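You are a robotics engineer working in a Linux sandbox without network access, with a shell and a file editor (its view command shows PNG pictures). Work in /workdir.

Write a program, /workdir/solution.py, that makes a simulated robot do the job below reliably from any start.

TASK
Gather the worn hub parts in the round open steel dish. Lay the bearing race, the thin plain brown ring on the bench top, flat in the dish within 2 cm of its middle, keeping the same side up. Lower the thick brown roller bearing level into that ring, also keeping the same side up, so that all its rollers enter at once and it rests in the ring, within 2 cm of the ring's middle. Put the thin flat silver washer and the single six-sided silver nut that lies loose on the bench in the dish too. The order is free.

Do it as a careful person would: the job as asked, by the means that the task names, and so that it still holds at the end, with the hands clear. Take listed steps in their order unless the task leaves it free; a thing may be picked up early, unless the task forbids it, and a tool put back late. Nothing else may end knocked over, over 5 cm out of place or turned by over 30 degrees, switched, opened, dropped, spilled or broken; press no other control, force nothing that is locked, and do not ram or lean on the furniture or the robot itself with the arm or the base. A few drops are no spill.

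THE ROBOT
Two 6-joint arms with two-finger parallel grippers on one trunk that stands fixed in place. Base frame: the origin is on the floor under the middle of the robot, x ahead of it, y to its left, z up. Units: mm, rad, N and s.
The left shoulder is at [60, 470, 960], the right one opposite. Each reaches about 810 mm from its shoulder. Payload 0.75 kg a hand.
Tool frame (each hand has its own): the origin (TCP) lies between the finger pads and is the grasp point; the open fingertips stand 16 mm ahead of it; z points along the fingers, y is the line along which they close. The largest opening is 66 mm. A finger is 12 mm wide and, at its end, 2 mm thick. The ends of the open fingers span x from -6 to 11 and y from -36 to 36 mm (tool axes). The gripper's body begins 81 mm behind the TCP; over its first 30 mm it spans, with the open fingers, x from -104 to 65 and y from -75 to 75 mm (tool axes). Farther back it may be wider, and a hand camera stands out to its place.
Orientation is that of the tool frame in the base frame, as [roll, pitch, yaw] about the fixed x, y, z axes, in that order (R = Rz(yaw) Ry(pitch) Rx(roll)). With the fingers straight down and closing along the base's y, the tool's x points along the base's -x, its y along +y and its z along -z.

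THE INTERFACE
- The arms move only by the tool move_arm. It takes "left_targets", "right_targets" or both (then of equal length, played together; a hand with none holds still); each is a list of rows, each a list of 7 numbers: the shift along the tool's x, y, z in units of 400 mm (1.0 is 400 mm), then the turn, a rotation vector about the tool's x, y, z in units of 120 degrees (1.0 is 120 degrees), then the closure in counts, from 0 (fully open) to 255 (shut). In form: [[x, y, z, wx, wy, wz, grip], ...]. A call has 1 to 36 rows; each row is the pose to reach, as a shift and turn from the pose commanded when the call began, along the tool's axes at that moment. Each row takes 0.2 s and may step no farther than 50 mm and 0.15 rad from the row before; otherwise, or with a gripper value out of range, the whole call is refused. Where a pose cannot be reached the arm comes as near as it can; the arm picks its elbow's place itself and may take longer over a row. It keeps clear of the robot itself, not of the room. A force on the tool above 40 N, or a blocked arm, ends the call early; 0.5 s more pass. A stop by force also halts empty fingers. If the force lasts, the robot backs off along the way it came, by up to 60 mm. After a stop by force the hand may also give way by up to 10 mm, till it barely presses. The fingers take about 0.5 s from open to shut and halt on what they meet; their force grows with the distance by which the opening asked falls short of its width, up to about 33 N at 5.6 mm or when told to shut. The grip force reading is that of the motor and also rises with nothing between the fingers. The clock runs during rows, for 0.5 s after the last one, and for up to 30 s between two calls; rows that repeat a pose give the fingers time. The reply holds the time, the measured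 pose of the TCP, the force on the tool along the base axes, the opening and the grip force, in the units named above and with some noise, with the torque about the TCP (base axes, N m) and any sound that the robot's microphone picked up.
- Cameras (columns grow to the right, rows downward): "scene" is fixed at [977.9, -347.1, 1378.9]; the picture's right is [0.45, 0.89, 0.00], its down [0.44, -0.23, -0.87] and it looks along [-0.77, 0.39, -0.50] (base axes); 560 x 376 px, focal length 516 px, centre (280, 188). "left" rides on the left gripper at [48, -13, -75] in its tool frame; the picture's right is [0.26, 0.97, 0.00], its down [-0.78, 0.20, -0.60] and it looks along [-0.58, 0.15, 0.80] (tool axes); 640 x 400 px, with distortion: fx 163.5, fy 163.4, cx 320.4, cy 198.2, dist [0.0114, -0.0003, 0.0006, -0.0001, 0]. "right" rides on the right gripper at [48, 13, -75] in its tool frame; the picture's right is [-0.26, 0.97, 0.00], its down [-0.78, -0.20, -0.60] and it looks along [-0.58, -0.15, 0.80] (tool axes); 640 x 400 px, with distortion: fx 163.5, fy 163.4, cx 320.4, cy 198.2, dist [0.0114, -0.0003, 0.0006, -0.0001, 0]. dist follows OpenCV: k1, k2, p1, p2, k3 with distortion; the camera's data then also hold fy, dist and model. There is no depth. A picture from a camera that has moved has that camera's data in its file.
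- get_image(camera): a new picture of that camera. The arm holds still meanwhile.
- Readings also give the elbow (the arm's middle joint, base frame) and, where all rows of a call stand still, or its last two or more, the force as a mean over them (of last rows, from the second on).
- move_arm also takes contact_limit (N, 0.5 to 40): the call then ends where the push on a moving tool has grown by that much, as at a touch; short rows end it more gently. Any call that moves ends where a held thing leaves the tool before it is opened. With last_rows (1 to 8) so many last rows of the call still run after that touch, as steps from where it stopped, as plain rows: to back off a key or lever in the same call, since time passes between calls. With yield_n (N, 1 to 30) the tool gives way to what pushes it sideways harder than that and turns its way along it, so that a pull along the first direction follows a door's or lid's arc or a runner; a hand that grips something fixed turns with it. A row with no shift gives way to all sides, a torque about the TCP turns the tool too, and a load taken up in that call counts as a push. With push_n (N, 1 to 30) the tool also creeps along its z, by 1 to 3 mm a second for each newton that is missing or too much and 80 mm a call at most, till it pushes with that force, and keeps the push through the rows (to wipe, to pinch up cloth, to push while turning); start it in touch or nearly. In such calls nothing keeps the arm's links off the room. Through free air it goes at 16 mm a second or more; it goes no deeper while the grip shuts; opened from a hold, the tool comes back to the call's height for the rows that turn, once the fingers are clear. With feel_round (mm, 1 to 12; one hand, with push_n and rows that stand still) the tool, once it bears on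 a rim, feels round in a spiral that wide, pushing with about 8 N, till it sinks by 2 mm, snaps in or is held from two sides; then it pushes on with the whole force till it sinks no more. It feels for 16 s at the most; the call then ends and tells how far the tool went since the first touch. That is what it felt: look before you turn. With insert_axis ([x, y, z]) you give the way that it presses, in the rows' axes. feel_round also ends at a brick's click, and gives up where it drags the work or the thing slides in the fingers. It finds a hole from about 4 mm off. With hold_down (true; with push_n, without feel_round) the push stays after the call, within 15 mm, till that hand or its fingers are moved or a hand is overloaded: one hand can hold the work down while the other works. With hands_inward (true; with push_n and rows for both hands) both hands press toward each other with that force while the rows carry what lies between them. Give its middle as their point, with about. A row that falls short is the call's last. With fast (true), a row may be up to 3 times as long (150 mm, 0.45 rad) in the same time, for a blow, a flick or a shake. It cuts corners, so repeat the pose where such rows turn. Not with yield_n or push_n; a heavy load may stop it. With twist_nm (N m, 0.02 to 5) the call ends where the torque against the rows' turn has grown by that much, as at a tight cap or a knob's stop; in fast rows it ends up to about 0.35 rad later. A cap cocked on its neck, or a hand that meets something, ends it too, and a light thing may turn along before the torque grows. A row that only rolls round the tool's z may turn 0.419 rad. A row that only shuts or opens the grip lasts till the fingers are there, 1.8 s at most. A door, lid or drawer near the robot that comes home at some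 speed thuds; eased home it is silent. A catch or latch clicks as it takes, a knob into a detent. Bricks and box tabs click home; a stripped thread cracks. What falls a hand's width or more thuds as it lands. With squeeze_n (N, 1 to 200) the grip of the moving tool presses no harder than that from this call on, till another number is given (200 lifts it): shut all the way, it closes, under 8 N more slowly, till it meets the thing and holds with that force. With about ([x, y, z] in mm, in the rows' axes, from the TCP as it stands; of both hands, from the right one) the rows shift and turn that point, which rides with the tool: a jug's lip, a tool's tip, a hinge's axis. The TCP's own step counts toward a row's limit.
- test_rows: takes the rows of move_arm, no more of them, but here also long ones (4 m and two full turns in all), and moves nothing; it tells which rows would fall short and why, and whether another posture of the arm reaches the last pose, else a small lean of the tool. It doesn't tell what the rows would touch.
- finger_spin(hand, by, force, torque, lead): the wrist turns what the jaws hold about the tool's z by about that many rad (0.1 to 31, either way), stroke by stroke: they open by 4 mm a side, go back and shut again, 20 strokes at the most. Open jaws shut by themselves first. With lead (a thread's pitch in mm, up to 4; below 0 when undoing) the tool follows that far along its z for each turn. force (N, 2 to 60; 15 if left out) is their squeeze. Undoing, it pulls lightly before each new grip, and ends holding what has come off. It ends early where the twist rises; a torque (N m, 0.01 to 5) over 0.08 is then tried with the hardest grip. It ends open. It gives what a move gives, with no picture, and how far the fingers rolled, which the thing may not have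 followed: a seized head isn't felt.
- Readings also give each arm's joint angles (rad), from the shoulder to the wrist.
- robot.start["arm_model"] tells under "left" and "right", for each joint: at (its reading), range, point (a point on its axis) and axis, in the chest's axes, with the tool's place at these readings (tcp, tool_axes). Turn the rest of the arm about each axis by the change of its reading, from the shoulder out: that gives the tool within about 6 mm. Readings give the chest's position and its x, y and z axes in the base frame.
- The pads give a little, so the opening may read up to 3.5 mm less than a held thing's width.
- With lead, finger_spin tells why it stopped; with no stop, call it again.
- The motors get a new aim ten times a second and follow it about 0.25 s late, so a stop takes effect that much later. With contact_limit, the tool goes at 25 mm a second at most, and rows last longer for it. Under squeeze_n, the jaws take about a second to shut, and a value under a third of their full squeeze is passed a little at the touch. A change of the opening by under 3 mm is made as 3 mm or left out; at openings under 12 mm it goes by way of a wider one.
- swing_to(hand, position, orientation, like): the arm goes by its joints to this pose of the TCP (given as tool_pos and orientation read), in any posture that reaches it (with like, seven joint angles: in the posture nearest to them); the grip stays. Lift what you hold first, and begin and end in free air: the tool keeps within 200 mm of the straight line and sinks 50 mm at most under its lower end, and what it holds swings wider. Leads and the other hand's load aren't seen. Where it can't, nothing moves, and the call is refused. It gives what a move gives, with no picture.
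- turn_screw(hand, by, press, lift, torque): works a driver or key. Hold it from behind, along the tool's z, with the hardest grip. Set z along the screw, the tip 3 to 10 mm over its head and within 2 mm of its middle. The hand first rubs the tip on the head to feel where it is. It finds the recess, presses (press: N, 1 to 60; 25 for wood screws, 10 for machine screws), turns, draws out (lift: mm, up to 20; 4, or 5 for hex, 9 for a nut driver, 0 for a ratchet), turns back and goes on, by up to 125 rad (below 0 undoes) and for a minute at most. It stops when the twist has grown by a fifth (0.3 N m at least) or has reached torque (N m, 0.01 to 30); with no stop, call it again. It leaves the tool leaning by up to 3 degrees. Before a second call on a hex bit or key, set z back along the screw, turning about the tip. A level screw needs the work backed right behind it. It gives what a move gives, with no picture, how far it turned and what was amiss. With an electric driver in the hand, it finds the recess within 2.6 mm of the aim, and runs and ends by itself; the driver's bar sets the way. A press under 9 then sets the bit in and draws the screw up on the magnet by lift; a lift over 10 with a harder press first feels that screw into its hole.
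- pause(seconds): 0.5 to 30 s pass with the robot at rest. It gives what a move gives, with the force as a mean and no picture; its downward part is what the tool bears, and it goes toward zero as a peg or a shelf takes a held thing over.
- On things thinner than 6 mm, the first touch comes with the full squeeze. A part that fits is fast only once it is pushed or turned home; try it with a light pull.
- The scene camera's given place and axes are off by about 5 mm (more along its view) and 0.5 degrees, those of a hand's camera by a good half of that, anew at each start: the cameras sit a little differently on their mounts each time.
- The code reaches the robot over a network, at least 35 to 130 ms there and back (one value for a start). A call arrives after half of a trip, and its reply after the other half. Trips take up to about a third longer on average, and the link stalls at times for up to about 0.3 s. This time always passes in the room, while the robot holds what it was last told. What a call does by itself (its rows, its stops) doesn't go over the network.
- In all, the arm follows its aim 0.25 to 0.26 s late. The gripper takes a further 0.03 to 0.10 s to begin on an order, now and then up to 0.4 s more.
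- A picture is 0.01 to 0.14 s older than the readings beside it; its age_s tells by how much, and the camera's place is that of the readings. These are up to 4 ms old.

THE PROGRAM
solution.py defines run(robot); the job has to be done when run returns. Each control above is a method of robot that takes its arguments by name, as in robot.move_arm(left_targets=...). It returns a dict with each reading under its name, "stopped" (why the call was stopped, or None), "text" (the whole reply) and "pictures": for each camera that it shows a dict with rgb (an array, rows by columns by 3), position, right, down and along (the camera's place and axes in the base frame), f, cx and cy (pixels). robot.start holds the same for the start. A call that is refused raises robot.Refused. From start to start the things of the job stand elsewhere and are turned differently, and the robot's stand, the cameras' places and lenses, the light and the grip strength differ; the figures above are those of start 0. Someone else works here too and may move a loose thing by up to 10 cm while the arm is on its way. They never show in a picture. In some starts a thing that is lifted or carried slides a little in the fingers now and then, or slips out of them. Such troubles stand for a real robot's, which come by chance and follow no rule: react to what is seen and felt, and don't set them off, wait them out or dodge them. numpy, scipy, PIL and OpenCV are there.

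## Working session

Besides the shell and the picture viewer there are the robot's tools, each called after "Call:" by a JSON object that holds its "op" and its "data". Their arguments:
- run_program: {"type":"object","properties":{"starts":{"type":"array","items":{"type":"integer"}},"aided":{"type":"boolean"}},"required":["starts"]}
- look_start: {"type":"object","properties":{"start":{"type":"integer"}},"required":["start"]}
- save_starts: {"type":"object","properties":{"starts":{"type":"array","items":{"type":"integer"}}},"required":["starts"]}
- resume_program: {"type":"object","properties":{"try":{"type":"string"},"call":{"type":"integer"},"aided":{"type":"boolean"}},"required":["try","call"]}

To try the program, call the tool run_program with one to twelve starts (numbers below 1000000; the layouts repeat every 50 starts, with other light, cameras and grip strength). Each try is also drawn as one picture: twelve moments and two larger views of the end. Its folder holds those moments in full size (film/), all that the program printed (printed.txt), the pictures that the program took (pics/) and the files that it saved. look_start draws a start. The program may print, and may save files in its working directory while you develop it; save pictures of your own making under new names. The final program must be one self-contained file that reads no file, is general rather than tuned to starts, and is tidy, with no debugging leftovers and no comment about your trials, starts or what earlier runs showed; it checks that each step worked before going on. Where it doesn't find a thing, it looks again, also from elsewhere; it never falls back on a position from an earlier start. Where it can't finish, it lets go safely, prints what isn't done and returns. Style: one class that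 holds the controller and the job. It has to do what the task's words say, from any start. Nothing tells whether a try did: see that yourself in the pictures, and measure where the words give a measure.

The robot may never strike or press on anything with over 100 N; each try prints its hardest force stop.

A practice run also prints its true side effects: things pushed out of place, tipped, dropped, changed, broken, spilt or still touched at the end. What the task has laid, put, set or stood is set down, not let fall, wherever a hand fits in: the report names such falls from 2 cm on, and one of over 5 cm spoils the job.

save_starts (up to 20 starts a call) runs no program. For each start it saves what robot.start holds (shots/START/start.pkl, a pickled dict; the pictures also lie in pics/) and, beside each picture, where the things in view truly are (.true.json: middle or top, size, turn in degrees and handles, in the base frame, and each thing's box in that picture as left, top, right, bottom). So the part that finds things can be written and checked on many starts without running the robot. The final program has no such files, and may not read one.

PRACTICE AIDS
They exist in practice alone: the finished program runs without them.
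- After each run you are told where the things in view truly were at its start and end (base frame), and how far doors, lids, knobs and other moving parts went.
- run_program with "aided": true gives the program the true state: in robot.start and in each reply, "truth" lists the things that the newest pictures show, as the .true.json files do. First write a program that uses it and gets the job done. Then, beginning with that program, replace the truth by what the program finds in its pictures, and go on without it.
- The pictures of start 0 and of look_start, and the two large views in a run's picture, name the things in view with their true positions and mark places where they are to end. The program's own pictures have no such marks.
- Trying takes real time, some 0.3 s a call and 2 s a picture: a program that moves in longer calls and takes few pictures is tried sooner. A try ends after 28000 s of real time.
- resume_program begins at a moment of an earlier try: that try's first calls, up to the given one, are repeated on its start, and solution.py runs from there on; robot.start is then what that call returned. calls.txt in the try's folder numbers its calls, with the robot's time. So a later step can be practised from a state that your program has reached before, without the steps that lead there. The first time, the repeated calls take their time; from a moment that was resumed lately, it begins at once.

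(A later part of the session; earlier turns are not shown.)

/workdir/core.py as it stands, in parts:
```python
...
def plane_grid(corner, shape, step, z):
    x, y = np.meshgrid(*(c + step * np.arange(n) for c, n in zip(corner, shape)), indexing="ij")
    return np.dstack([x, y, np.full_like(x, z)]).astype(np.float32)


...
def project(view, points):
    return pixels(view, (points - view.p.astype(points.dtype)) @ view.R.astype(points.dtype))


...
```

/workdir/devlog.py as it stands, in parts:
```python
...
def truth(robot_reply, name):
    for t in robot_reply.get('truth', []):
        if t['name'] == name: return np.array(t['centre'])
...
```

```bash
cd /workdir && cat runs/008_start0/out.txt | cut -c1-200 | head -90; cat tools/mont.py; cat shots/0/pics/*scene*.true.json | head -c 3000
```

```text
    2 t2 r to [ 330. -190. 1110.] err [-1.2  0.5 -1.4] [-0.3  0.  -0. ] el 1.30 F [12 14 10] w 66.0 0.0 [[8, 24], [1, 13]]
    4 t3 r to [ 420. -190. 1105.] err [ 0.8 -2.1 -3.1] [-0.6  0.3 -0.2] el 1.15 F [-7 -5 -3] w 66.0 0.0 [[10, 24], [1, 15]]
    6 t5 r to [ 480. -190. 1085.] err [ 0.2  0.2 -4.8] [-0.2  0.5  0.3] el 1.27 F [5 6 7] w 66.0 0.1 [[10, 24], [3, 15]]
    8 t8 r to [ 330. -400. 1100.] err [-1.1 -1.2  4.4] [-0.  -0.8 -0.1] el 1.77 F [12  3  7] w 66.0 0.0 [[10, 20], [2, 15]]
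    9 t10 l to [ 330.  190. 1110.] err [-0.4 -0.2 -0.3] [ 0.2 -0.   0.2] el 1.30 F [ 12 -15  10] w 66.0 0.0 [[8, 24], [-1, 13]]
   11 t11 l to [ 420.  190. 1105.] err [ 0.7  0.1 -0.1] [ 0.3  0.3 -0.2] el 1.13 F [-16  12 -11] w 66.0 0.1 [[11, 24], [-1, 8]]
   13 t13 l to [ 480.  190. 1085.] err [-0.5 -1.2  0.3] [ 0.2  0.2 -0. ] el 1.26 F [ 17 -14   8] w 66.0 0.0 [[11, 26], [-5, 8]]
   15 t15 l to [ 330.  400. 1100.] err [-4.4 -1.1  1.3] [ 0.4 -0.3  0.2] el 1.78 F [13 -4  7] w 66.0 0.1 [[11, 21], [-1, 8]]
scene 0 [-1.4 -1.1  3.5] [ 0.5 -0.2  0.2]
right 783 [-1.3  0.6 -2.5] [-0.5 -0.7  3.6]
right 1473 [-0.7  0.6 -1.7] [-1.1 -0.8  3.6]
right 1291 [-1.4  0.3 -1.1] [-1.9 -1.   3.5]
left 1516 [ 2.7  0.7 -1. ] [1.1 1.1 1.4]
left 2565 [ 2.5  0.4 -0.9] [0.7 1.4 1.5]
left 1813 [ 2.3  0.8 -1.8] [0.3 1.5 1.4]
[array([ 47.2,  13. , -74.5]), array([ 50.5, -12.8, -73.1])]
   16 t26 r to [ 317.8 -180.7 1017.3] err [-0.1 -0.1  0.2] [-0.1  0.3 -0.2] el 1.85 F [ -8 -10  -4] w 66.0 0.0 [[10, 20], [2, 13]]
   17 look r sup 1341 shift [-0.5  2.7 -1.6] twist [ 0.8 -0.1 -4.1] cpu 0.8
   18 t29 r to [ 328.9 -168.2  964.9] err [1.  1.6 0.7] [-0.1 -0.   0.2] el 1.91 F [2 2 8] w 66.0 0.0 [[13, 20], [-2, 13]]
   19 t30 r nu [ 328.9 -168.2  964.9] err [-2.  -0.7 -3.2] [-0.5  0.7 -0.1] el 1.92 F [3 5 4] w 66.0 0.0 [[13, 20], [-1, 13]]
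   20 t31 r nu [ 328.9 -168.2  964.9] err [-0.3 -2.  -1.9] [-0.8  0.7 -0.1] el 1.91 F [-9 -8 -5] w 66.0 0.0 [[13, 20], [-1, 14]]
   21 t32 r nu [ 328.9 -168.2  964.9] err [ 0.4  0.4 -0.1] [-0.6  0.1 -0.1] el 1.91 F [-7 -9 -3] w 66.0 0.0 [[13, 20], [-1, 14]]
   22 look r sup 1190 shift [-0.7  2.3 -1. ] twist [ 0.7 -0.1 -4.2] cpu 1.1
   23 t34 r to [ 316.8 -181.8 1022. ] err [-1.9 -1.2 -1.3] [-0.4  0.2  0. ] el 1.85 F [ 0 -1 -9] w 66.0 0.0 [[13, 19], [-1, 16]]
   24 t36 r to [ 359.9 -112.1 1020.8] err [-0.6  0.6  0.2] [-0.1 -0.4  0. ] el 1.36 F [-12 -15  -7] w 66.0 0.0 [[12, 19], [-1, 17]]
   25 look r sup 1388 shift [-0.5  2.9 -1.8] twist [ 0.9 -0.1 -3.9] cpu 1.2
   26 t39 r to [ 365.5 -105.4  966.4] err [-0.9  1.8 -0.6] [-0.  -0.   0.1] el 1.46 F [4 4 7] w 66.0 0.1 [[13, 19], [-2, 17]]
   27 t40 r nu [ 365.5 -105.4  966.4] err [ 0.4 -0.  -0.3] [-0.1  0.2  0. ] el 1.46 F [-12 -12  -6] w 66.0 0.0 [[13, 19], [-2, 17]]
   28 look r sup 1154 shift [-0.5  2.6 -1.4] twist [ 0.8 -0.1 -4. ] cpu 1.1
   29 t43 r to [ 359.4 -112.7 1025.7] err [ 1.1  1.  -3.3] [-0.4  0.2  0.2] el 1.34 F [ -2  -2 -10] w 66.0 0.1 [[13, 23], [-2, 15]]
   30 t46 r to [ 330. -400. 1100.] err [-0.6 -0.4  2.4] [-0.1 -0.4  0.2] el 1.77 F [11  4  7] w 66.0 0.1 [[13, 22], [-3, 15]]
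   31 t50 l to [ 363.9   42.6 1015.2] err [-0.5  0.7 -4.7] [ 0.1  0.1 -0.3] el 1.35 F [-10  16  -4] w 66.0 0.1 [[11, 21], [-1, 14]]
   32 t51 l nu [ 363.9   42.6 1015.2] err [-0.1 -0.7 -1.5] [ 0.1 -0.2 -0.4] el 1.34 F [-11  15  -7] w 66.0 0.1 [[11, 21], [-1, 19]]
   33 look l sup 1618 shift [ 2.1  3.8 -4. ] twist [-0.   1.8 -1.3] cpu 1.4
   34 t54 l to [375.5  26.3 963.9] err [-1.7 -1.  -0.8] [ 0.1  0.1 -0.2] el 1.36 F [ 2 -2  6] w 66.0 0.0 [[12, 21], [-1, 19]]
   35 t55 l nu [375.5  26.3 963.9] err [ 2.5  2.3 -0. ] [0.2 0.2 0.5] el 1.36 F [-12  15  -6] w 66.0 0.1 [[12, 21], [-1, 19]]
   36 t56 l nu [375.5  26.3 963.9] err [ 0.4 -1.1  0.8] [-0.1 -0.  -0.2] el 1.36 F [-11  17  -3] w 66.0 0.1 [[12, 21], [-1, 19]]
   37 t57 l nu [375.5  26.3 963.9] err [-1.7  0.3 -2.5] [0.4 0.3 0. ] el 1.36 F [0 2 2] w 66.0 0.0 [[12, 21], [2, 19]]
   38 t58 l nu [375.5  26.3 963.9] err [1.3 1.9 0.8] [0.6 0.3 0.2] el 1.35 F [-12  15  -5] w 66.0 0.0 [[12, 21], [2, 16]]
   39 look l sup 1399 shift [ 2.   4.5 -3.7] twist [-0.   1.8 -1.3] cpu 1.2
   40 t61 l to [ 362.9   44.1 1019.8] err [ 0.4 -1.5 -5.4] [ 0.4  0.5 -0.1] el 1.33 F [ -1   1 -10] w 66.0 0.1 [[12, 26], [2, 14]]
   41 t64 l to [ 330.  400. 1100.] err [1.6 0.5 0.7] [ 0.1 -0.5  0.1] el 1.78 F [ -1  -1 -10] w 66.0 0.1 [[12, 26], [2, 14]]
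   42 t68 r to [ 489.   -43.7 1046.6] err [-0.7 -0.2 -3.5] [-0.1  0.3 -0.1] el 1.08 F [-16 -16  -7] w 66.0 0.1 [[13, 22], [-3, 18]]
   43 t69 r nu [ 489.   -43.7 1046.6] err [0.5 1.7 0.8] [ 0.1  0.  -0. ] el 1.06 F [-18 -17 -10] w 66.0 0.0 [[13, 22], [-3, 16]]
   44 t70 r nu [ 489.   -43.7 1046.6] err [0.6 1.7 0.6] [ 0.1 -0.   0. ] el 1.06 F [5 5 6] w 66.0 0.1 [[13, 22], [-3, 16]]
   45 t71 r nu [ 489.   -43.7 1046.6] err [-0.2  0.2 -0.3] [-0.4  0.2  0.1] el 1.06 F [1 1 2] w 66.0 0.1 [[13, 22], [-3, 16]]
   46 look r sup 1358 shift [-1.   3.2 -0.6] twist [ 0.6 -0.1 -4.3] cpu 1.4
   47 t75 r to [ 511.5  -21.3 1001.7] err [ 0.4 -2.2 -3.3] [-0.4  0.2  0. ] el 0.99 F [-12 -11  -1] w 66.0 0.1 [[13, 22], [-3, 19]]
   48 t76 r nu [ 511.5  -21.3 1001.7] err [ 0.7 -1.  -1.9] [-0.1 -0.  -0. ] el 0.99 F [-17 -17  -5] w 66.0 0.0 [[13, 22], [-3, 19]]
   49 t76 r nu [ 511.5  -21.3 1001.7] err [1.2 0.2 2.3] [ 0.2 -0.3 -0.1] el 0.98 F [-19 -18  -8] w 66.0 0.1 [[13, 22], [-3, 21]]
   50 t78 r nu [ 511.5  -21.3 1001.7] err [-2.2 -1.6 -8. ] [-0.9  0.8  0. ] el 1.00 F [-10 -11  -3] w 66.0 0.0 [[13, 22], [2, 21]]
   51 t79 r nu [ 511.5  -21.3 1001.7] err [-0.2  0.5 -0.1] [-0.   0.4 -0. ] el 0.98 F [-12 -11  -3] w 66.0 0.1 [[13, 22], [2, 20]]
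   52 look r sup 1096 shift [-1.3  3.  -0.4] twist [ 0.6 -0.2 -4.3] cpu 1.3
   53 t81 r to [ 486.9  -45.8 1050.7] err [ 2.  -0.3 -4.9] [-0.3  0.4 -0.1] el 1.07 F [17 18  5] w 66.0 0.0 [[13, 26], [0, 20]]
   54 t85 r to [ 330. -400. 1100.] err [0.1 0.2 2. ] [-0.1 -0.8 -0.1] el 1.77 F [12  4  5] w 66.0 0.1 [[13, 23], [0, 20]]
   55 t88 l to [ 306.4  140.5 1011.6] err [-1.2  0.7 -0.1] [-0.  -0.1  0.2] el 1.92 F [-7 12 -4] w 66.0 0.0 [[10, 26], [2, 16]]
   56 t89 l nu [ 306.4  140.5 1011.6] err [ 1.1  0.2 -0.9] [-0.1 -0.5 -0.3] el 1.92 F [-4  2  3] w 66.0 0.1 [[10, 26], [2, 16]]
   57 t90 l nu [ 306.4  140.5 1011.6] err [-0.6 -1.1 -0.6] [-0.4 -0.1  0.1] el 1.92 F [-8 11 -6] w 66.0 0.0 [[10, 26], [2, 16]]
   58 t91 l nu [ 306.4  140.5 1011.6] err [0.2 0.3 0.7] [0.  0.2 0.2] el 1.91 F [-9 11 -6] w 66.0 0.1 [[10, 26], [2, 15]]
   59 look l sup 1234 shift [ 2.3  3.5 -3.9] twist [-0.1  1.7 -1.3] cpu 1.2
   60 t94 l to [321.1 121.  962.3] err [0.8 0.6 1.7] [ 0.  -0.2  0.1] el 1.94 F [ 2 -2  6] w 66.0 0.1 [[9, 26], [1, 15]]
   61 t95 l nu [321.1 121.  962.3] err [-0.1  0.5 -1. ] [-0.3 -0.2 -0.5] el 1.95 F [ 1 -4  7] w 66.0 0.1 [[9, 26], [2, 15]]
   62 look l sup 876 shift [ 2.5  3.8 -4.1] twist [-0.1  1.7 -1.3] cpu 1.0
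   63 t98 l to [ 305.1  142.3 1016.1] err [-0.9  2.1  1.3] [-0.  0.  0.] el 1.92 F [  1   1 -11] w 66.0 0.1 [[9, 22], [2, 17]]
import sys,cv2,numpy as np,os
out=sys.argv[1]; n=int(sys.argv[2]); ims=[]
for f in sys.argv[3:]:
    im=cv2.imread(f); im=cv2.resize(im,(640,400)) if im.shape[:2]!=(400,640) else im
    cv2.putText(im,os.path.basename(f),(5,390),0,0.5,(0,255,255),1); ims.append(im)
while len(ims)%n: ims.append(np.zeros_like(ims[0]))
cv2.imwrite(out,np.vstack([np.hstack(ims[i:i+n]) for i in range(0,len(ims),n)]))
{"time_s": 0.0, "things": [{"name": "worn bearing race", "centre": [333.0, 105.0, 907.0], "size": [66.0, 64.0, 14.0], "yaw": -114.0, "tilt": 0, "foot_top_z": [900.0, 914.0], "box": [324, 190, 362, 217]}, {"name": "dish", "top": [530.0, -3.0, 914.0], "size": [94.0, 94.0], "yaw": 25.0}, {"name": "used outer wheel bearing", "centre": [338.0, -158.0, 908.0], "size": [57.0, 56.0, 17.0], "yaw": -13.0, "tilt": 0, "foot_top_z": [900.0, 917.0], "box": [183, 228, 220, 255]}, {"name": "flat washer", "centre": [385.0, 13.0, 901.0], "size": [26.0, 26.0, 2.0], "yaw": 57.0, "tilt": 0, "foot_top_z": [900.0, 902.0], "box": [304, 229, 320, 239]}, {"name": "parts dish", "centre": [530.0, -3.0, 921.0], "size": [150.0, 146.0, 42.0], "yaw": 25.0, "tilt": 0, "foot_top_z": [900.0, 942.0], "box": [301, 236, 412, 318]}, {"name": "large hex nut", "centre": [370.0, -100.0, 905.0], "size": [22.0, 19.0, 11.0], "yaw": -90.0, "tilt": 0, "foot_top_z": [900.0, 911.0], "box": [238, 239, 251, 252]}, {"name": "hand ratchet", "centre": [550.0, 318.0, 910.0], "size": [216.0, 32.0, 20.0], "yaw": -90.0, "tilt": 0, "foot_top_z": [900.0, 920.0], "box": [474, 214, 560, 258]}, {"name": "hand ratchet reverse lever", "centre": [546.0, 381.0, 919.0], "handles": [[544.0, 378.0, 919.0]], "moves": "turns",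 "axis": [0.0, 0.0, 1.0], "pivot": [550.0, 388.0, 916.0], "now": -30.0, "shut_open": [-30.0, 30.0], "box": [549, 217, 560, 222]}, {"name": "grease brush", "centre": [398.0, 463.0, 904.0], "size": [174.0, 19.0, 7.0], "yaw": -89.0, "tilt": 1, "foot_top_z": [899.0, 909.0], "box": [479, 167, 549, 192]}]}
```

View /workdir/runs/008_start0/film.png

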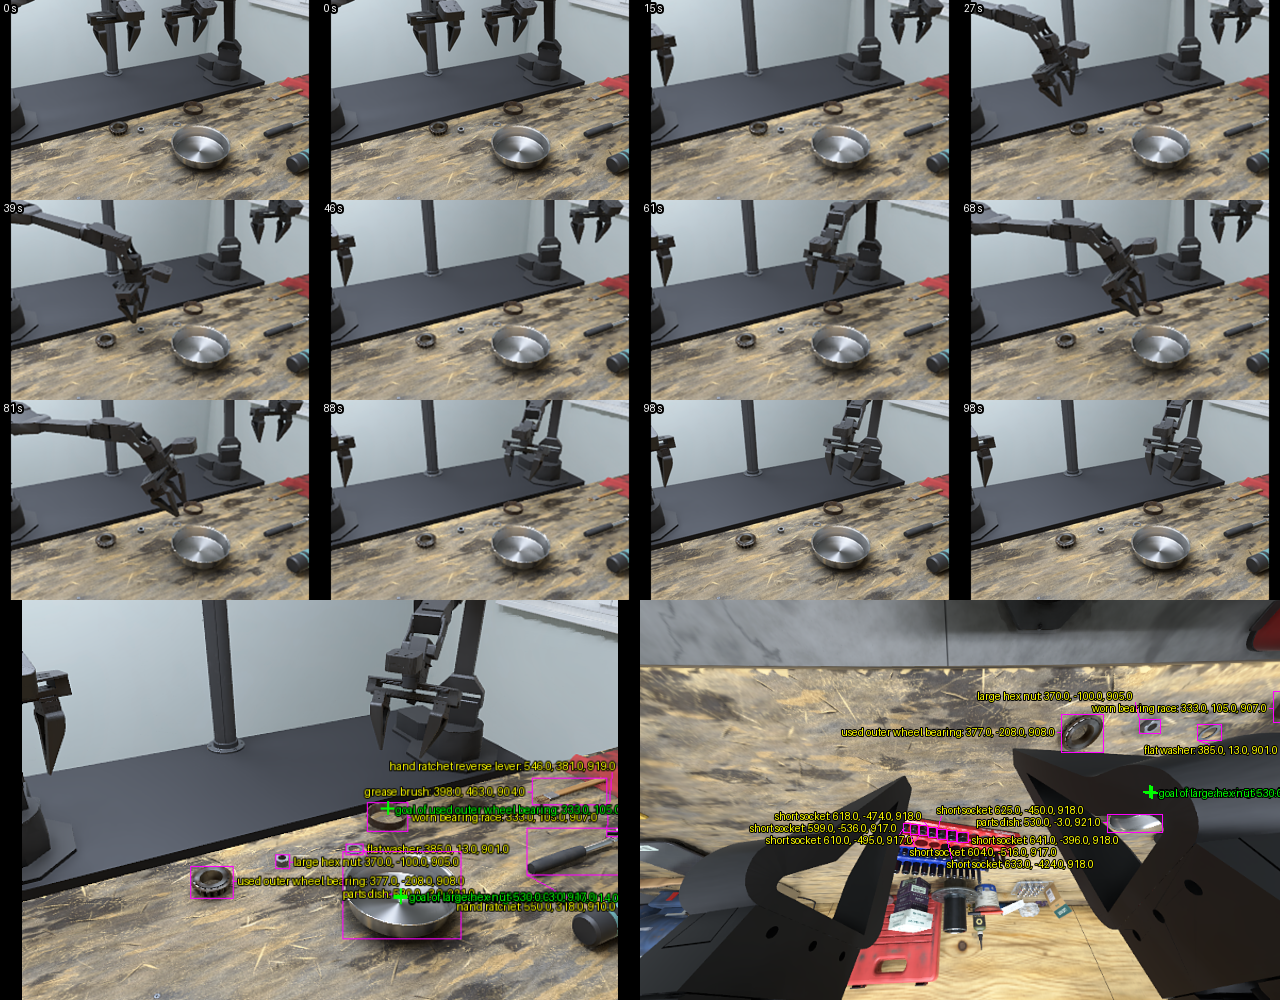

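```bash
cd /workdir && cat > tools/ds.py <<'EOF'
import pickle, sys, glob, numpy as np, cv2
from types import SimpleNamespace
sys.path.insert(0,'/workdir')
from core import *
NAMES=dict(race='worn bearing race',bearing='used outer wheel bearing',washer='flat washer',nut='large hex nut',dish='parts dish')
def load(run):
    return [SimpleNamespace(**d) for d in pickle.load(open(run+'/views.pkl','rb'))]
def crop(v,c,z,half,step):
    n=int(2*half/step)
    g=plane_grid(np.array(c[:2])-half,(n,n),step,z)
    uv=project(v,g)
    im=cv2.remap(v.rgb,uv,None,cv2.INTER_CUBIC)
    return im
EOF
cat > tools/c1.py <<'EOF'
from ds import *
name=sys.argv[1]; z=float(sys.argv[2]); half=float(sys.argv[3])
rows=[]
for run in sorted(glob.glob('/workdir/runs/00[78]_*')):
    vs=load(run); row=[]
    for v in vs:
        if v.tag in('survey',NAMES[name]):
            c=v.truth[NAMES[name]]['centre']
            row.append(crop(v,c,z,half,half/85)[:170,:170,::-1])
    rows.append(np.hstack([cv2.resize(r,(170,170)) for r in row]))
cv2.imwrite('/workdir/view/m.png',np.vstack(rows))
EOF
cd tools && python3 c1.py race 914 50 && cp ../view/m.png ../view/race.png && python3 c1.py bearing 917 45 && cp ../view/m.png ../view/bearing.png && python3 c1.py washer 902 25 && cp ../view/m.png ../view/washer.png && python3 c1.py nut 911 25 && cp ../view/m.png ../view/nut.png && python3 c1.py dish 942 100 && cp ../view/m.png ../view/dish.png
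```

```text
(no output)
```

View /workdir/view/race.png

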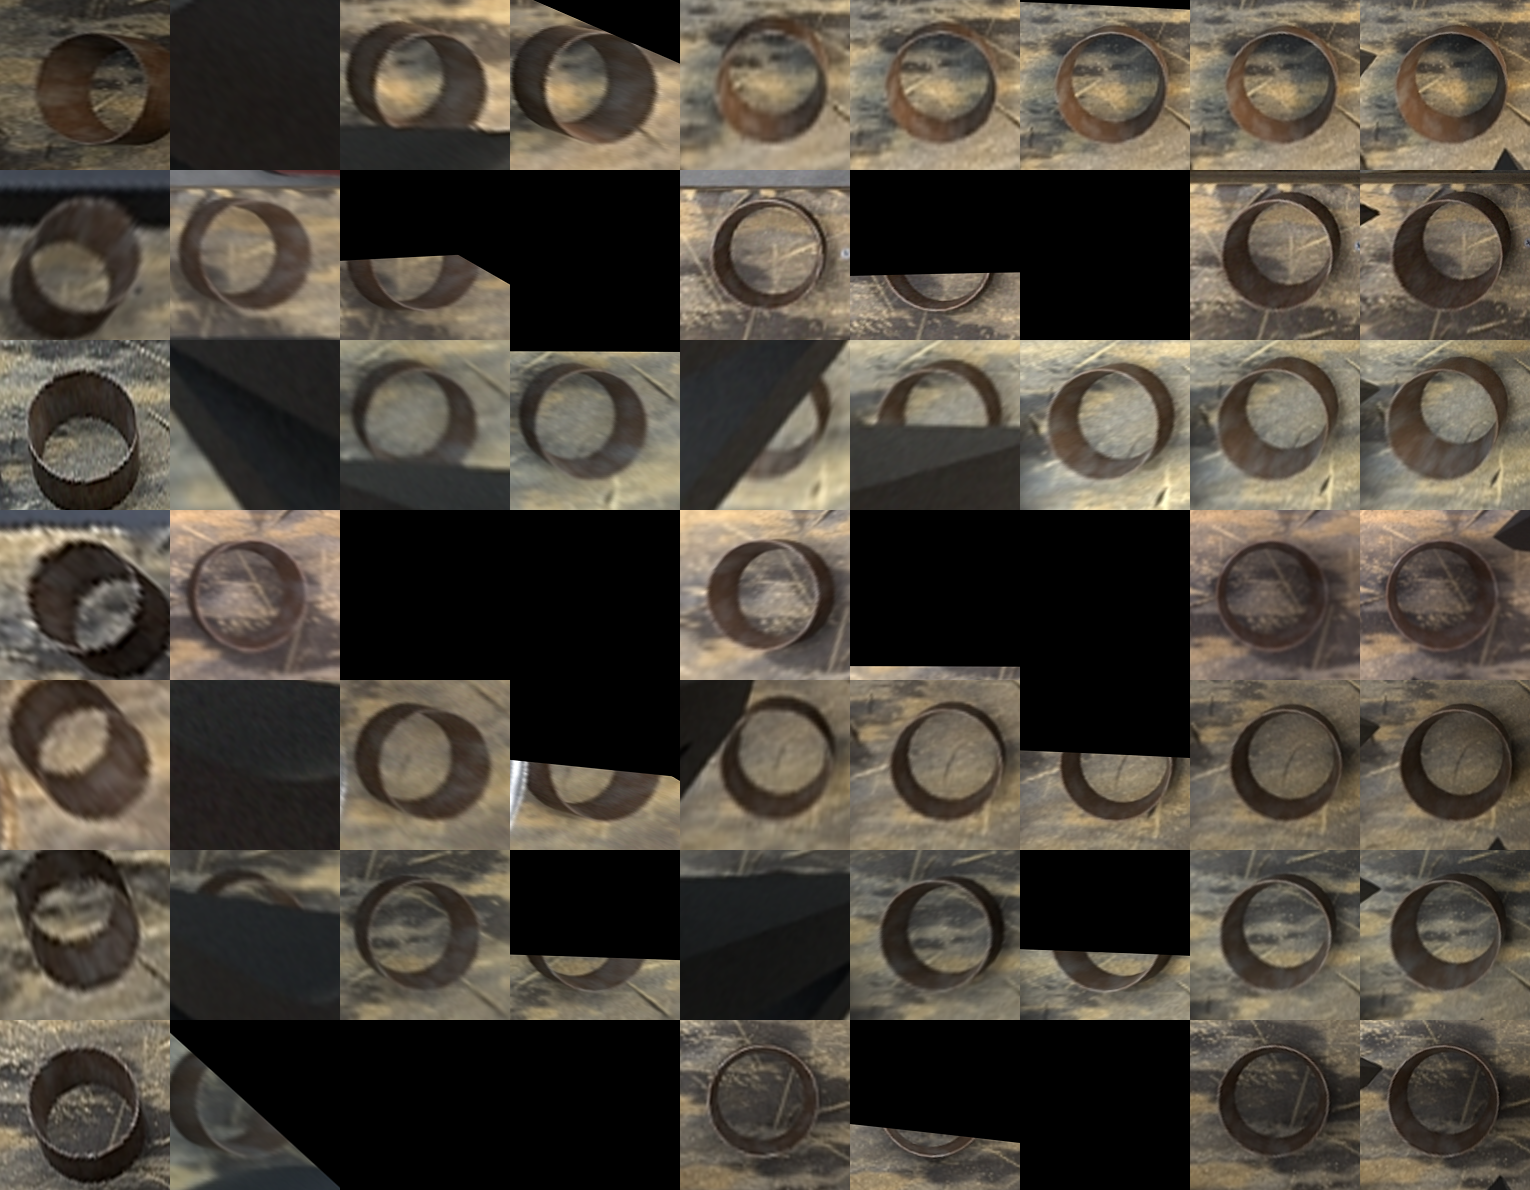

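View /workdir/view/bearing.png

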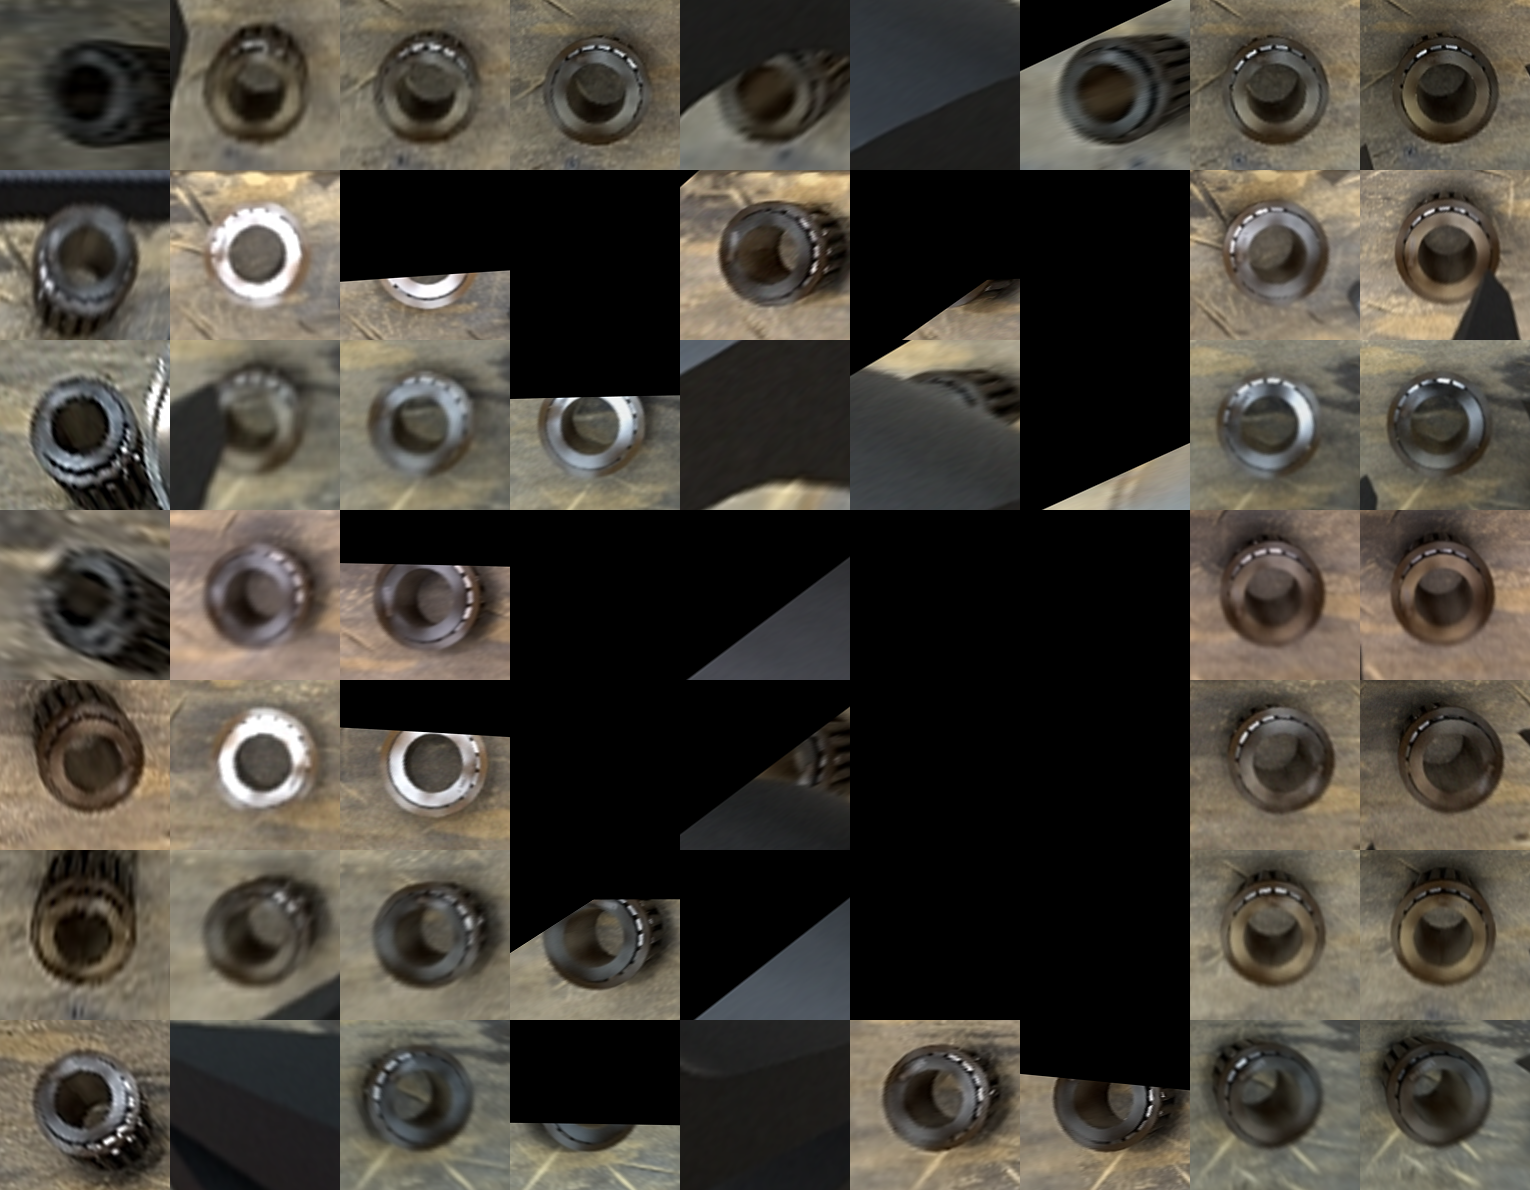

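View /workdir/view/washer.png

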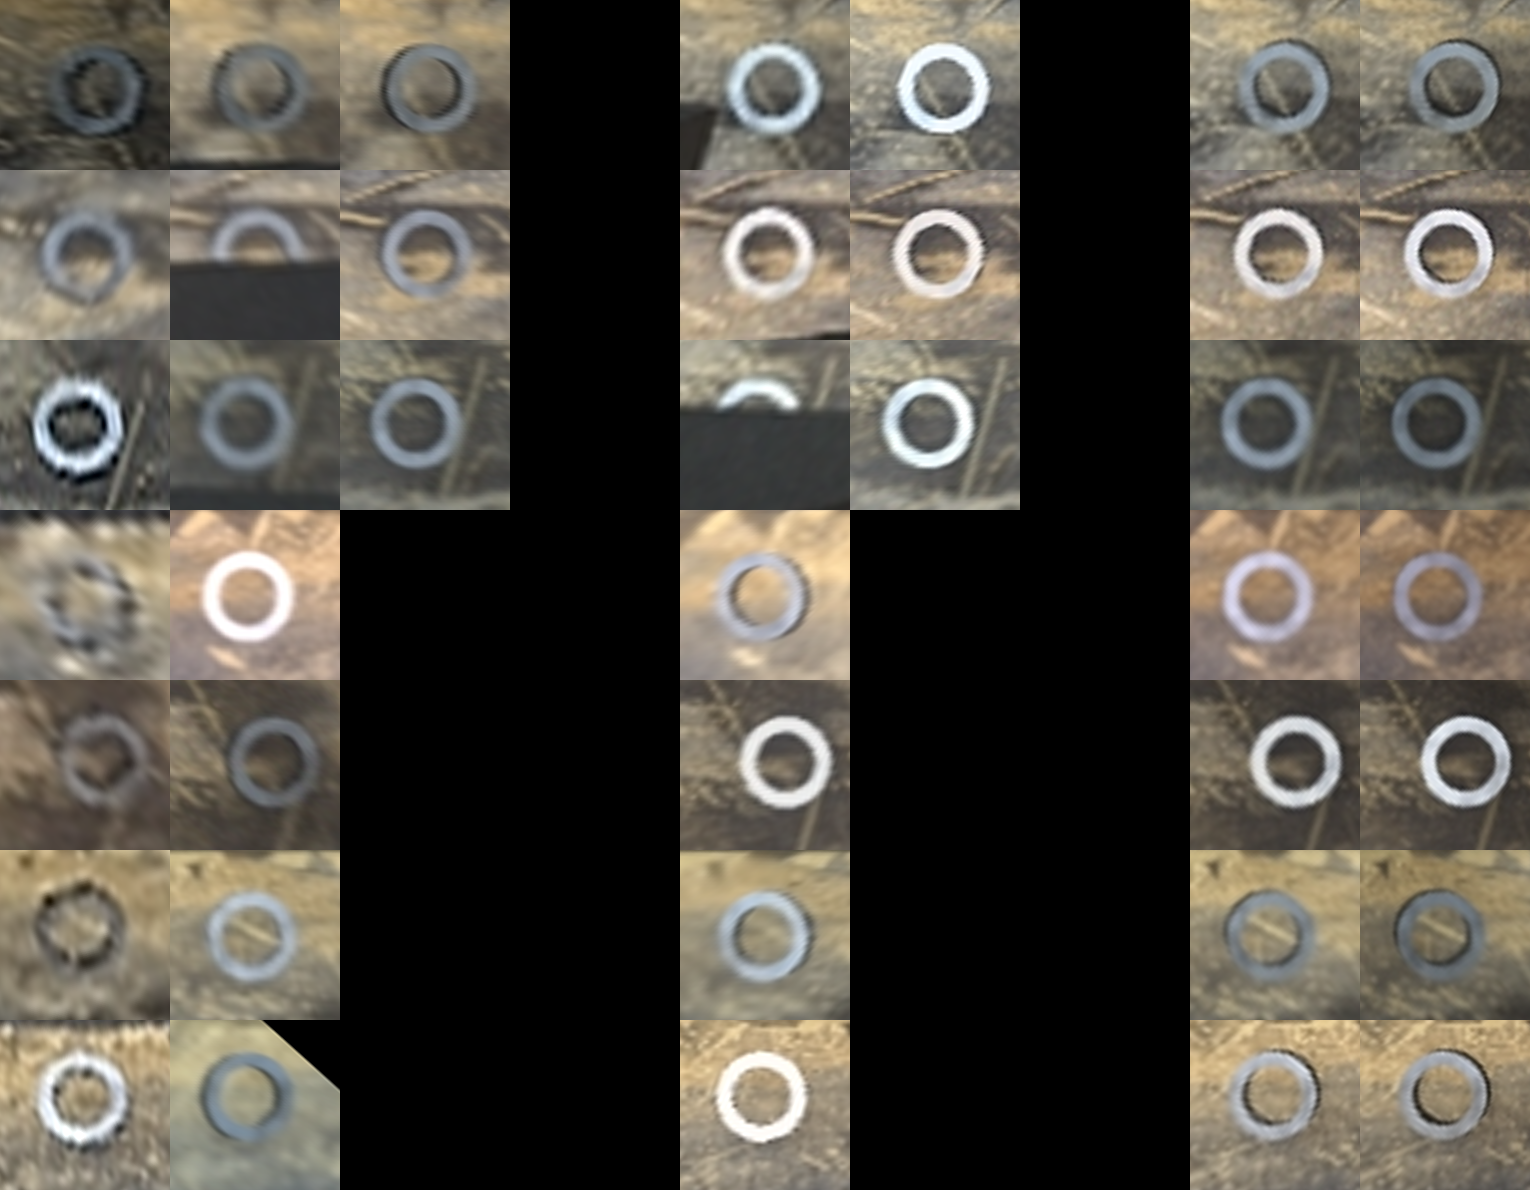

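View /workdir/view/nut.png

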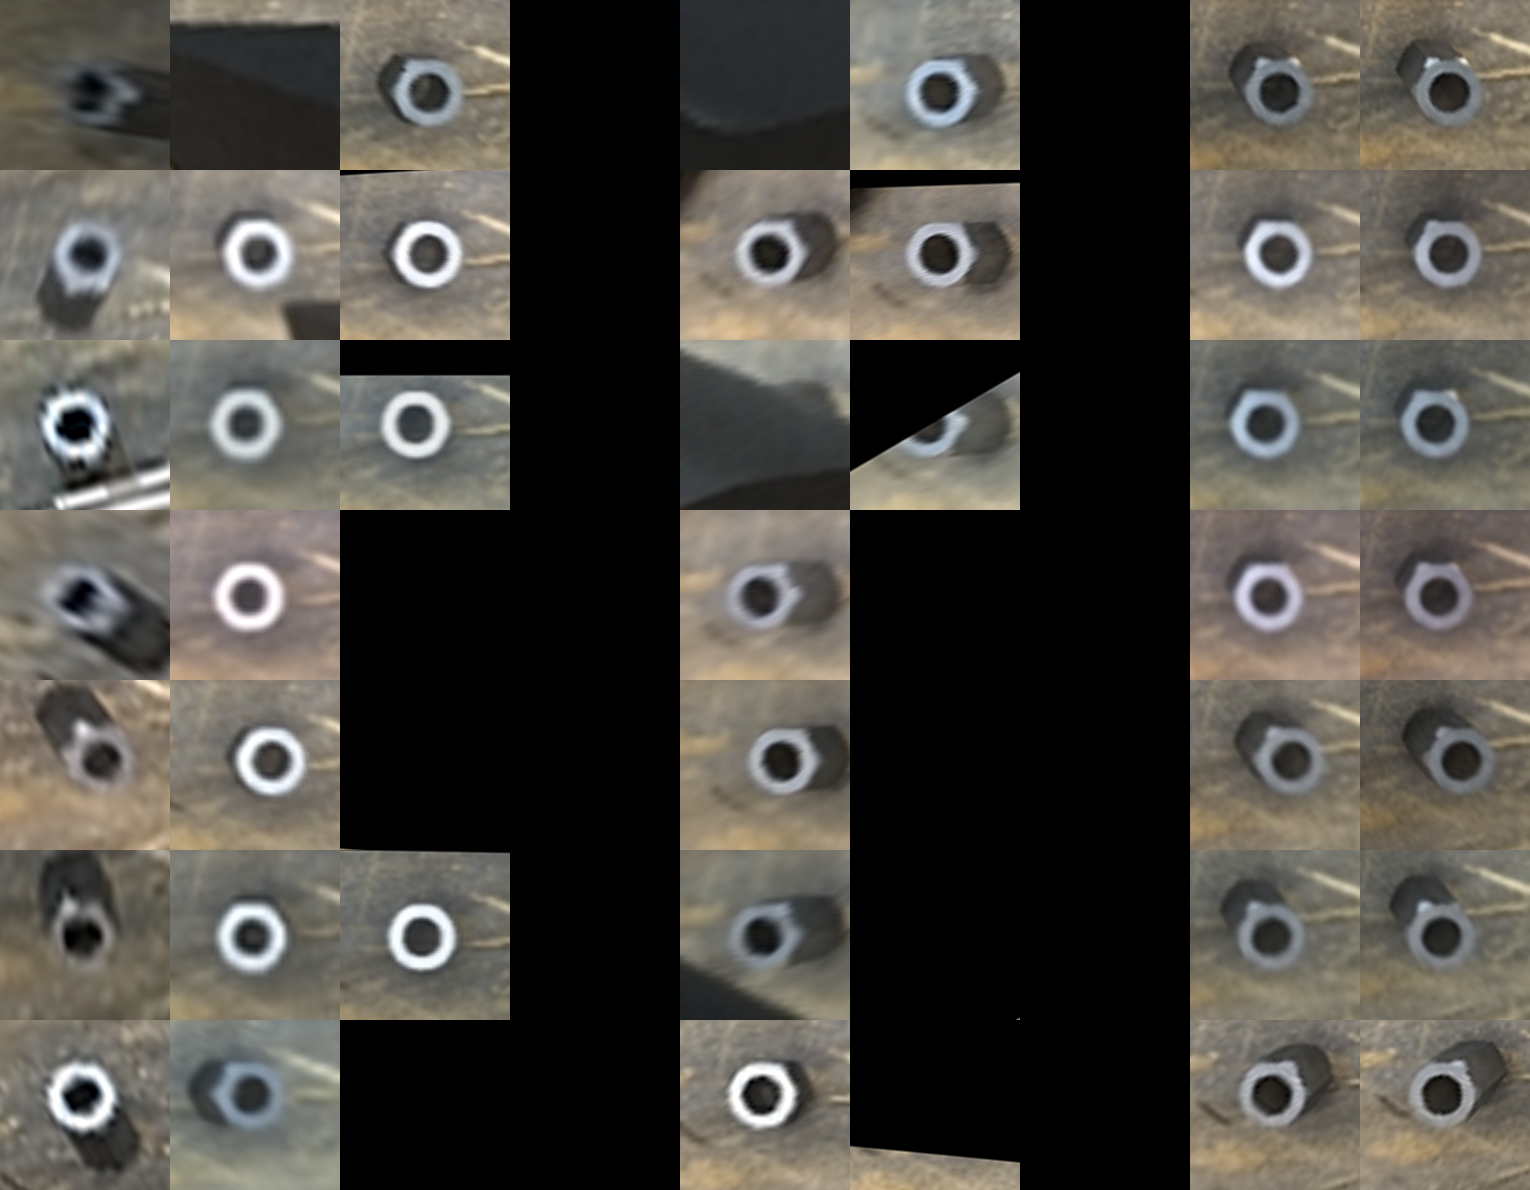

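View /workdir/view/dish.png

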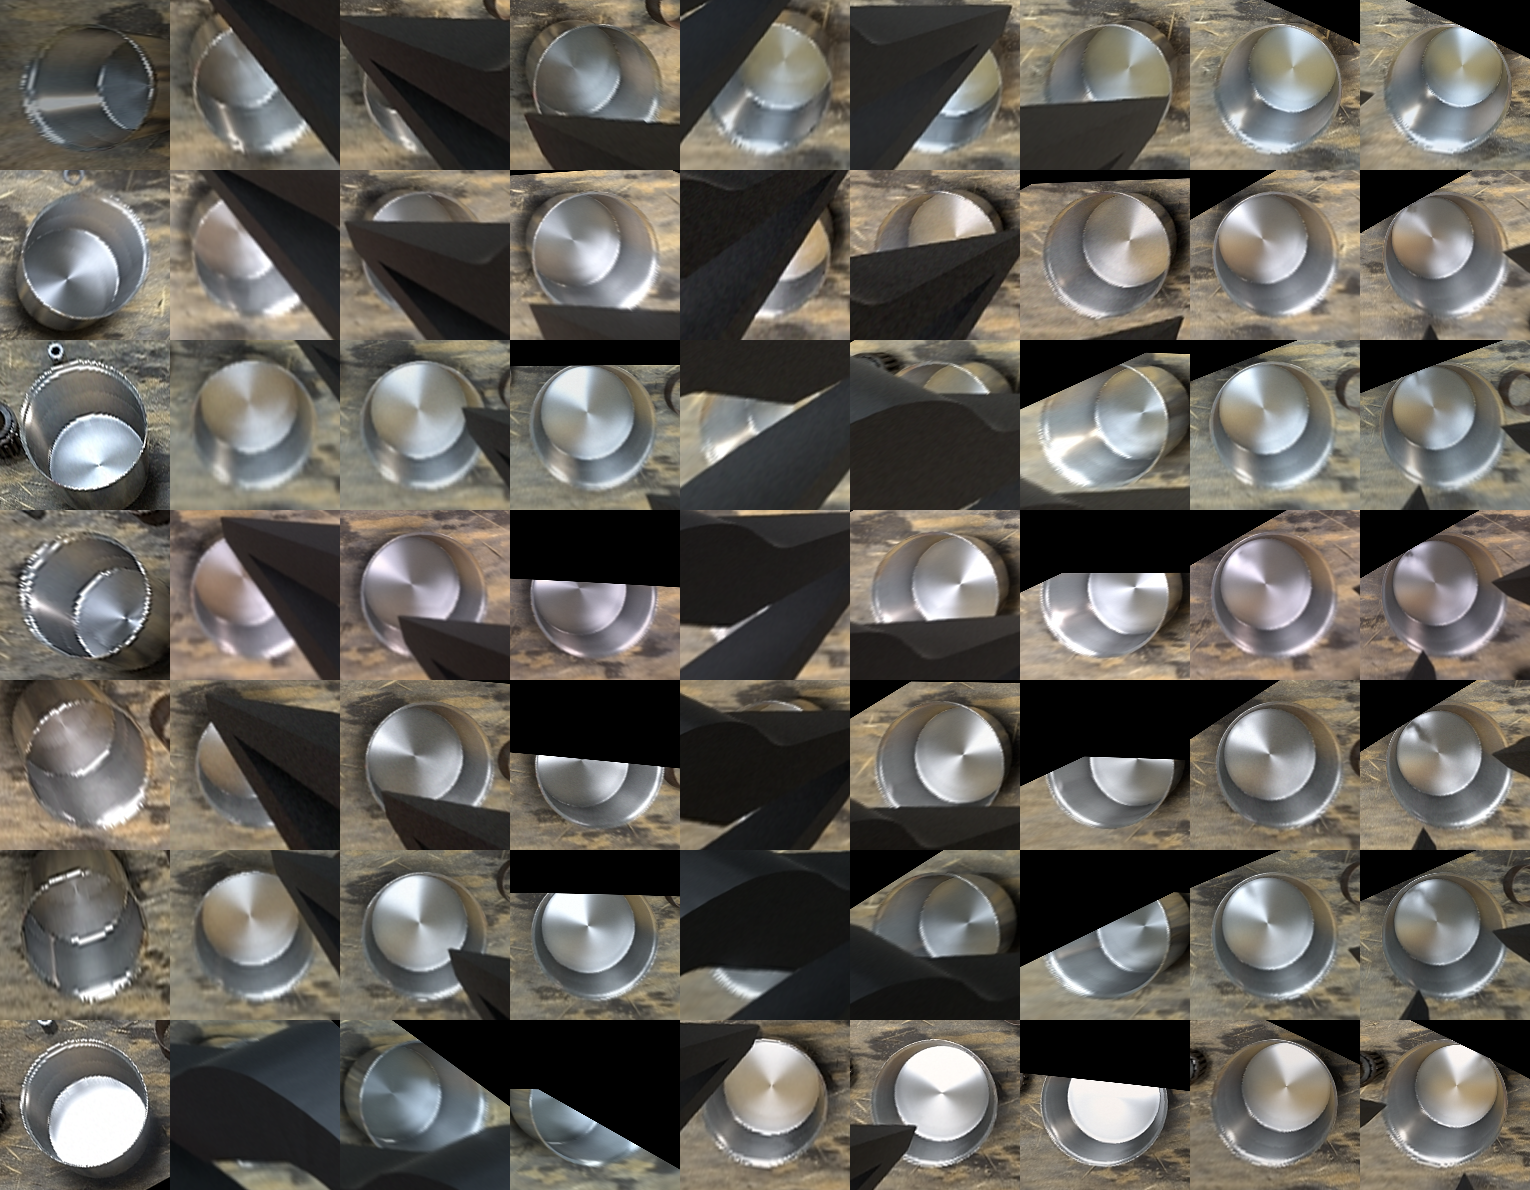

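```bash
cd /workdir/tools && cat > g1.py <<'EOF'
from ds import *
np.set_printoptions(precision=2,suppress=True,linewidth=220)
def tones(v):
    l=np.log(v.rgb.astype(np.float32)+12)
    return np.dstack([l.mean(2),1.5*(l[...,2]-l[...,0]),1.5*(l[...,0]+l[...,2]-2*l[...,1])/1.7])
def grads(v):
    t=cv2.GaussianBlur(tones(v),(0,0),0.6)
    v.gx=cv2.Sobel(t,cv2.CV_32F,1,0,ksize=1)/2; v.gy=cv2.Sobel(t,cv2.CV_32F,0,1,ksize=1)/2
th=np.linspace(0,2*np.pi,96,endpoint=False); e=np.c_[np.cos(th),np.sin(th),0*th]
def sample(v,c,rs,z):
    P=(np.r_[c[:2],z]+np.asarray(rs)[:,None,None]*e).astype(np.float32)
    uv=project(v,P).astype(np.float32); 
    tang=np.roll(uv,-1,1)-np.roll(uv,1,1); n=np.dstack([tang[...,1],-tang[...,0]]); n/=np.linalg.norm(n,axis=2,keepdims=True)+1e-9
    out=project(v,(P+0.3*e).astype(np.float32))-uv; n*=np.sign((out*n).sum(2))[...,None]
    gx=cv2.remap(v.gx,uv,None,cv2.INTER_LINEAR); gy=cv2.remap(v.gy,uv,None,cv2.INTER_LINEAR)
    m=cv2.remap(v.mask,uv,None,cv2.INTER_NEAREST)>0
    gn=gx*n[...,:1]+gy*n[...,1:]; gt=-gx*n[...,1:]+gy*n[...,:1]
    return gn,gt,m
def sc(v,c,rs,z):
    gn,gt,m=sample(v,c,rs,z)
    a=(gn**2).sum(2); b=(gt**2).sum(2)
    return ((a-b)/(a+b+1e-4)**0.75*m).sum(1)/96
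if __name__=='__main__':
  data=[]
  for run in sorted(glob.glob('/workdir/runs/00[78]_*')):
    vs=[v for v in load(run) if v.camera!='scene']
    for v in vs: grads(v)
    offs={}
    for name,circ in dict(washer=[(13,902),(8.5,902)],nut=[(5.3,911),(9.8,911)],bearing=[(14.5,917),(23,917),(28,913)],race=[(32,914),(26,900)],dish=[(74,942),(63,914)]).items():
        use=[v for v in vs if v.tag in('survey',NAMES[name])]
        def f(d): return -sum(sc(v,np.array(v.truth[NAMES[name]]['centre'][:2])+d,[r],z)[0] for v in use for r,z in circ)
        g=[(f(np.array([i,j])),i,j) for i in range(-8,9,2) for j in range(-8,9,2)]
        d=np.array(min(g)[1:],float); d=minimize(f,d,method='Nelder-Mead',options=dict(initial_simplex=d+np.array([[0,0],[1,0],[0,1.]]),xatol=.05)).x
        offs[name]=d
        for v in use: data.append((name,v,np.array(v.truth[NAMES[name]]['centre'][:2])+d))
    print(run[-10:],offs)
  ims=[]
  for name,rmax,z0,z1 in (('washer',20,895,910),('nut',16,897,917),('bearing',36,896,924),('race',40,895,922),('dish',90,896,952)):
    rs=np.linspace(1,rmax,200); zs=np.linspace(z0,z1,100)
    M=np.array([sum(sc(v,c,rs,z) for n,v,c in data if n==name) for z in zs])
    from scipy.ndimage import maximum_filter
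    pk=np.argwhere((M==maximum_filter(M,9))&(M>0.3*M.max()))
    print(name,[(round(rs[j],1),round(zs[i],1),round(M[i,j]/M.max(),2)) for i,j in pk])
    ims.append(cv2.resize(np.clip(M[::-1]/M.max()*255,0,255).astype(np.uint8),(800,200)))
  cv2.imwrite('/workdir/view/m.png',np.vstack(ims))
EOF
python3 g1.py
```

```text
007_start4 {'washer': array([0.89, 2.43]), 'nut': array([2.06, 1.19]), 'bearing': array([4.94, 0.14]), 'race': array([1.73, 3.51]), 'dish': array([2.2 , 4.22])}
008_start0 {'washer': array([-0.45,  0.78]), 'nut': array([-0.41,  1.02]), 'bearing': array([0.03, 0.84]), 'race': array([0.02, 0.97]), 'dish': array([-1.67,  0.88])}
008_start1 {'washer': array([-0.65, -2.5 ]), 'nut': array([-0.44, -2.88]), 'bearing': array([ 0.38, -2.81]), 'race': array([-0.07, -1.83]), 'dish': array([-1.43, -2.37])}
008_start2 {'washer': array([ 0.3 , -2.22]), 'nut': array([ 0.34, -1.83]), 'bearing': array([ 1.69, -1.3 ]), 'race': array([-0.75, -3.06]), 'dish': array([-0.49, -1.  ])}
008_start5 {'washer': array([-1.06,  5.96]), 'nut': array([-1.3 ,  4.73]), 'bearing': array([-1.21,  3.83]), 'race': array([0.35, 5.72]), 'dish': array([-0.86,  4.92])}
008_start6 {'washer': array([ 0.27, -1.12]), 'nut': array([ 0.43, -1.01]), 'bearing': array([ 1.76, -2.19]), 'race': array([0.54, 0.02]), 'dish': array([ 0.41, -0.38])}
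008_start8 {'washer': array([-2.71, -1.15]), 'nut': array([-3.08, -1.06]), 'bearing': array([-3.01, -1.35]), 'race': array([-2.17, -1.64]), 'dish': array([-3.03, -0.98])}
washer [(np.float64(13.1), np.float64(901.8), np.float32(0.97)), (np.float64(8.6), np.float64(902.0), np.float32(1.0))]
nut [(np.float64(10.4), np.float64(901.2), np.float32(0.36)), (np.float64(9.7), np.float64(910.7), np.float32(0.65)), (np.float64(5.5), np.float64(910.9), np.float32(1.0))]
bearing [(np.float64(19.6), np.float64(896.0), np.float32(0.46)), (np.float64(16.7), np.float64(898.8), np.float32(0.5)), (np.float64(14.5), np.float64(901.7), np.float32(0.54)), (np.float64(26.0), np.float64(903.4), np.float32(0.51)), (np.float64(13.1), np.float64(903.6), np.float32(0.54)), (np.float64(24.7), np.float64(913.3), np.float32(0.56)), (np.float64(28.4), np.float64(914.9), np.float32(0.9)), (np.float64(15.4), np.float64(916.4), np.float32(1.0)), (np.float64(22.6), np.float64(916.9), np.float32(0.65)), (np.float64(23.7), np.float64(918.9), np.float32(0.63))]
race [(np.float64(32.9), np.float64(899.9), np.float32(0.54)), (np.float64(26.9), np.float64(900.5), np.float32(0.83)), (np.float64(32.0), np.float64(913.3), np.float32(1.0))]
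dish [(np.float64(63.2), np.float64(913.5), np.float32(1.0)), (np.float64(71.2), np.float64(937.9), np.float32(0.78)), (np.float64(74.8), np.float64(941.8), np.float32(0.89))]
```

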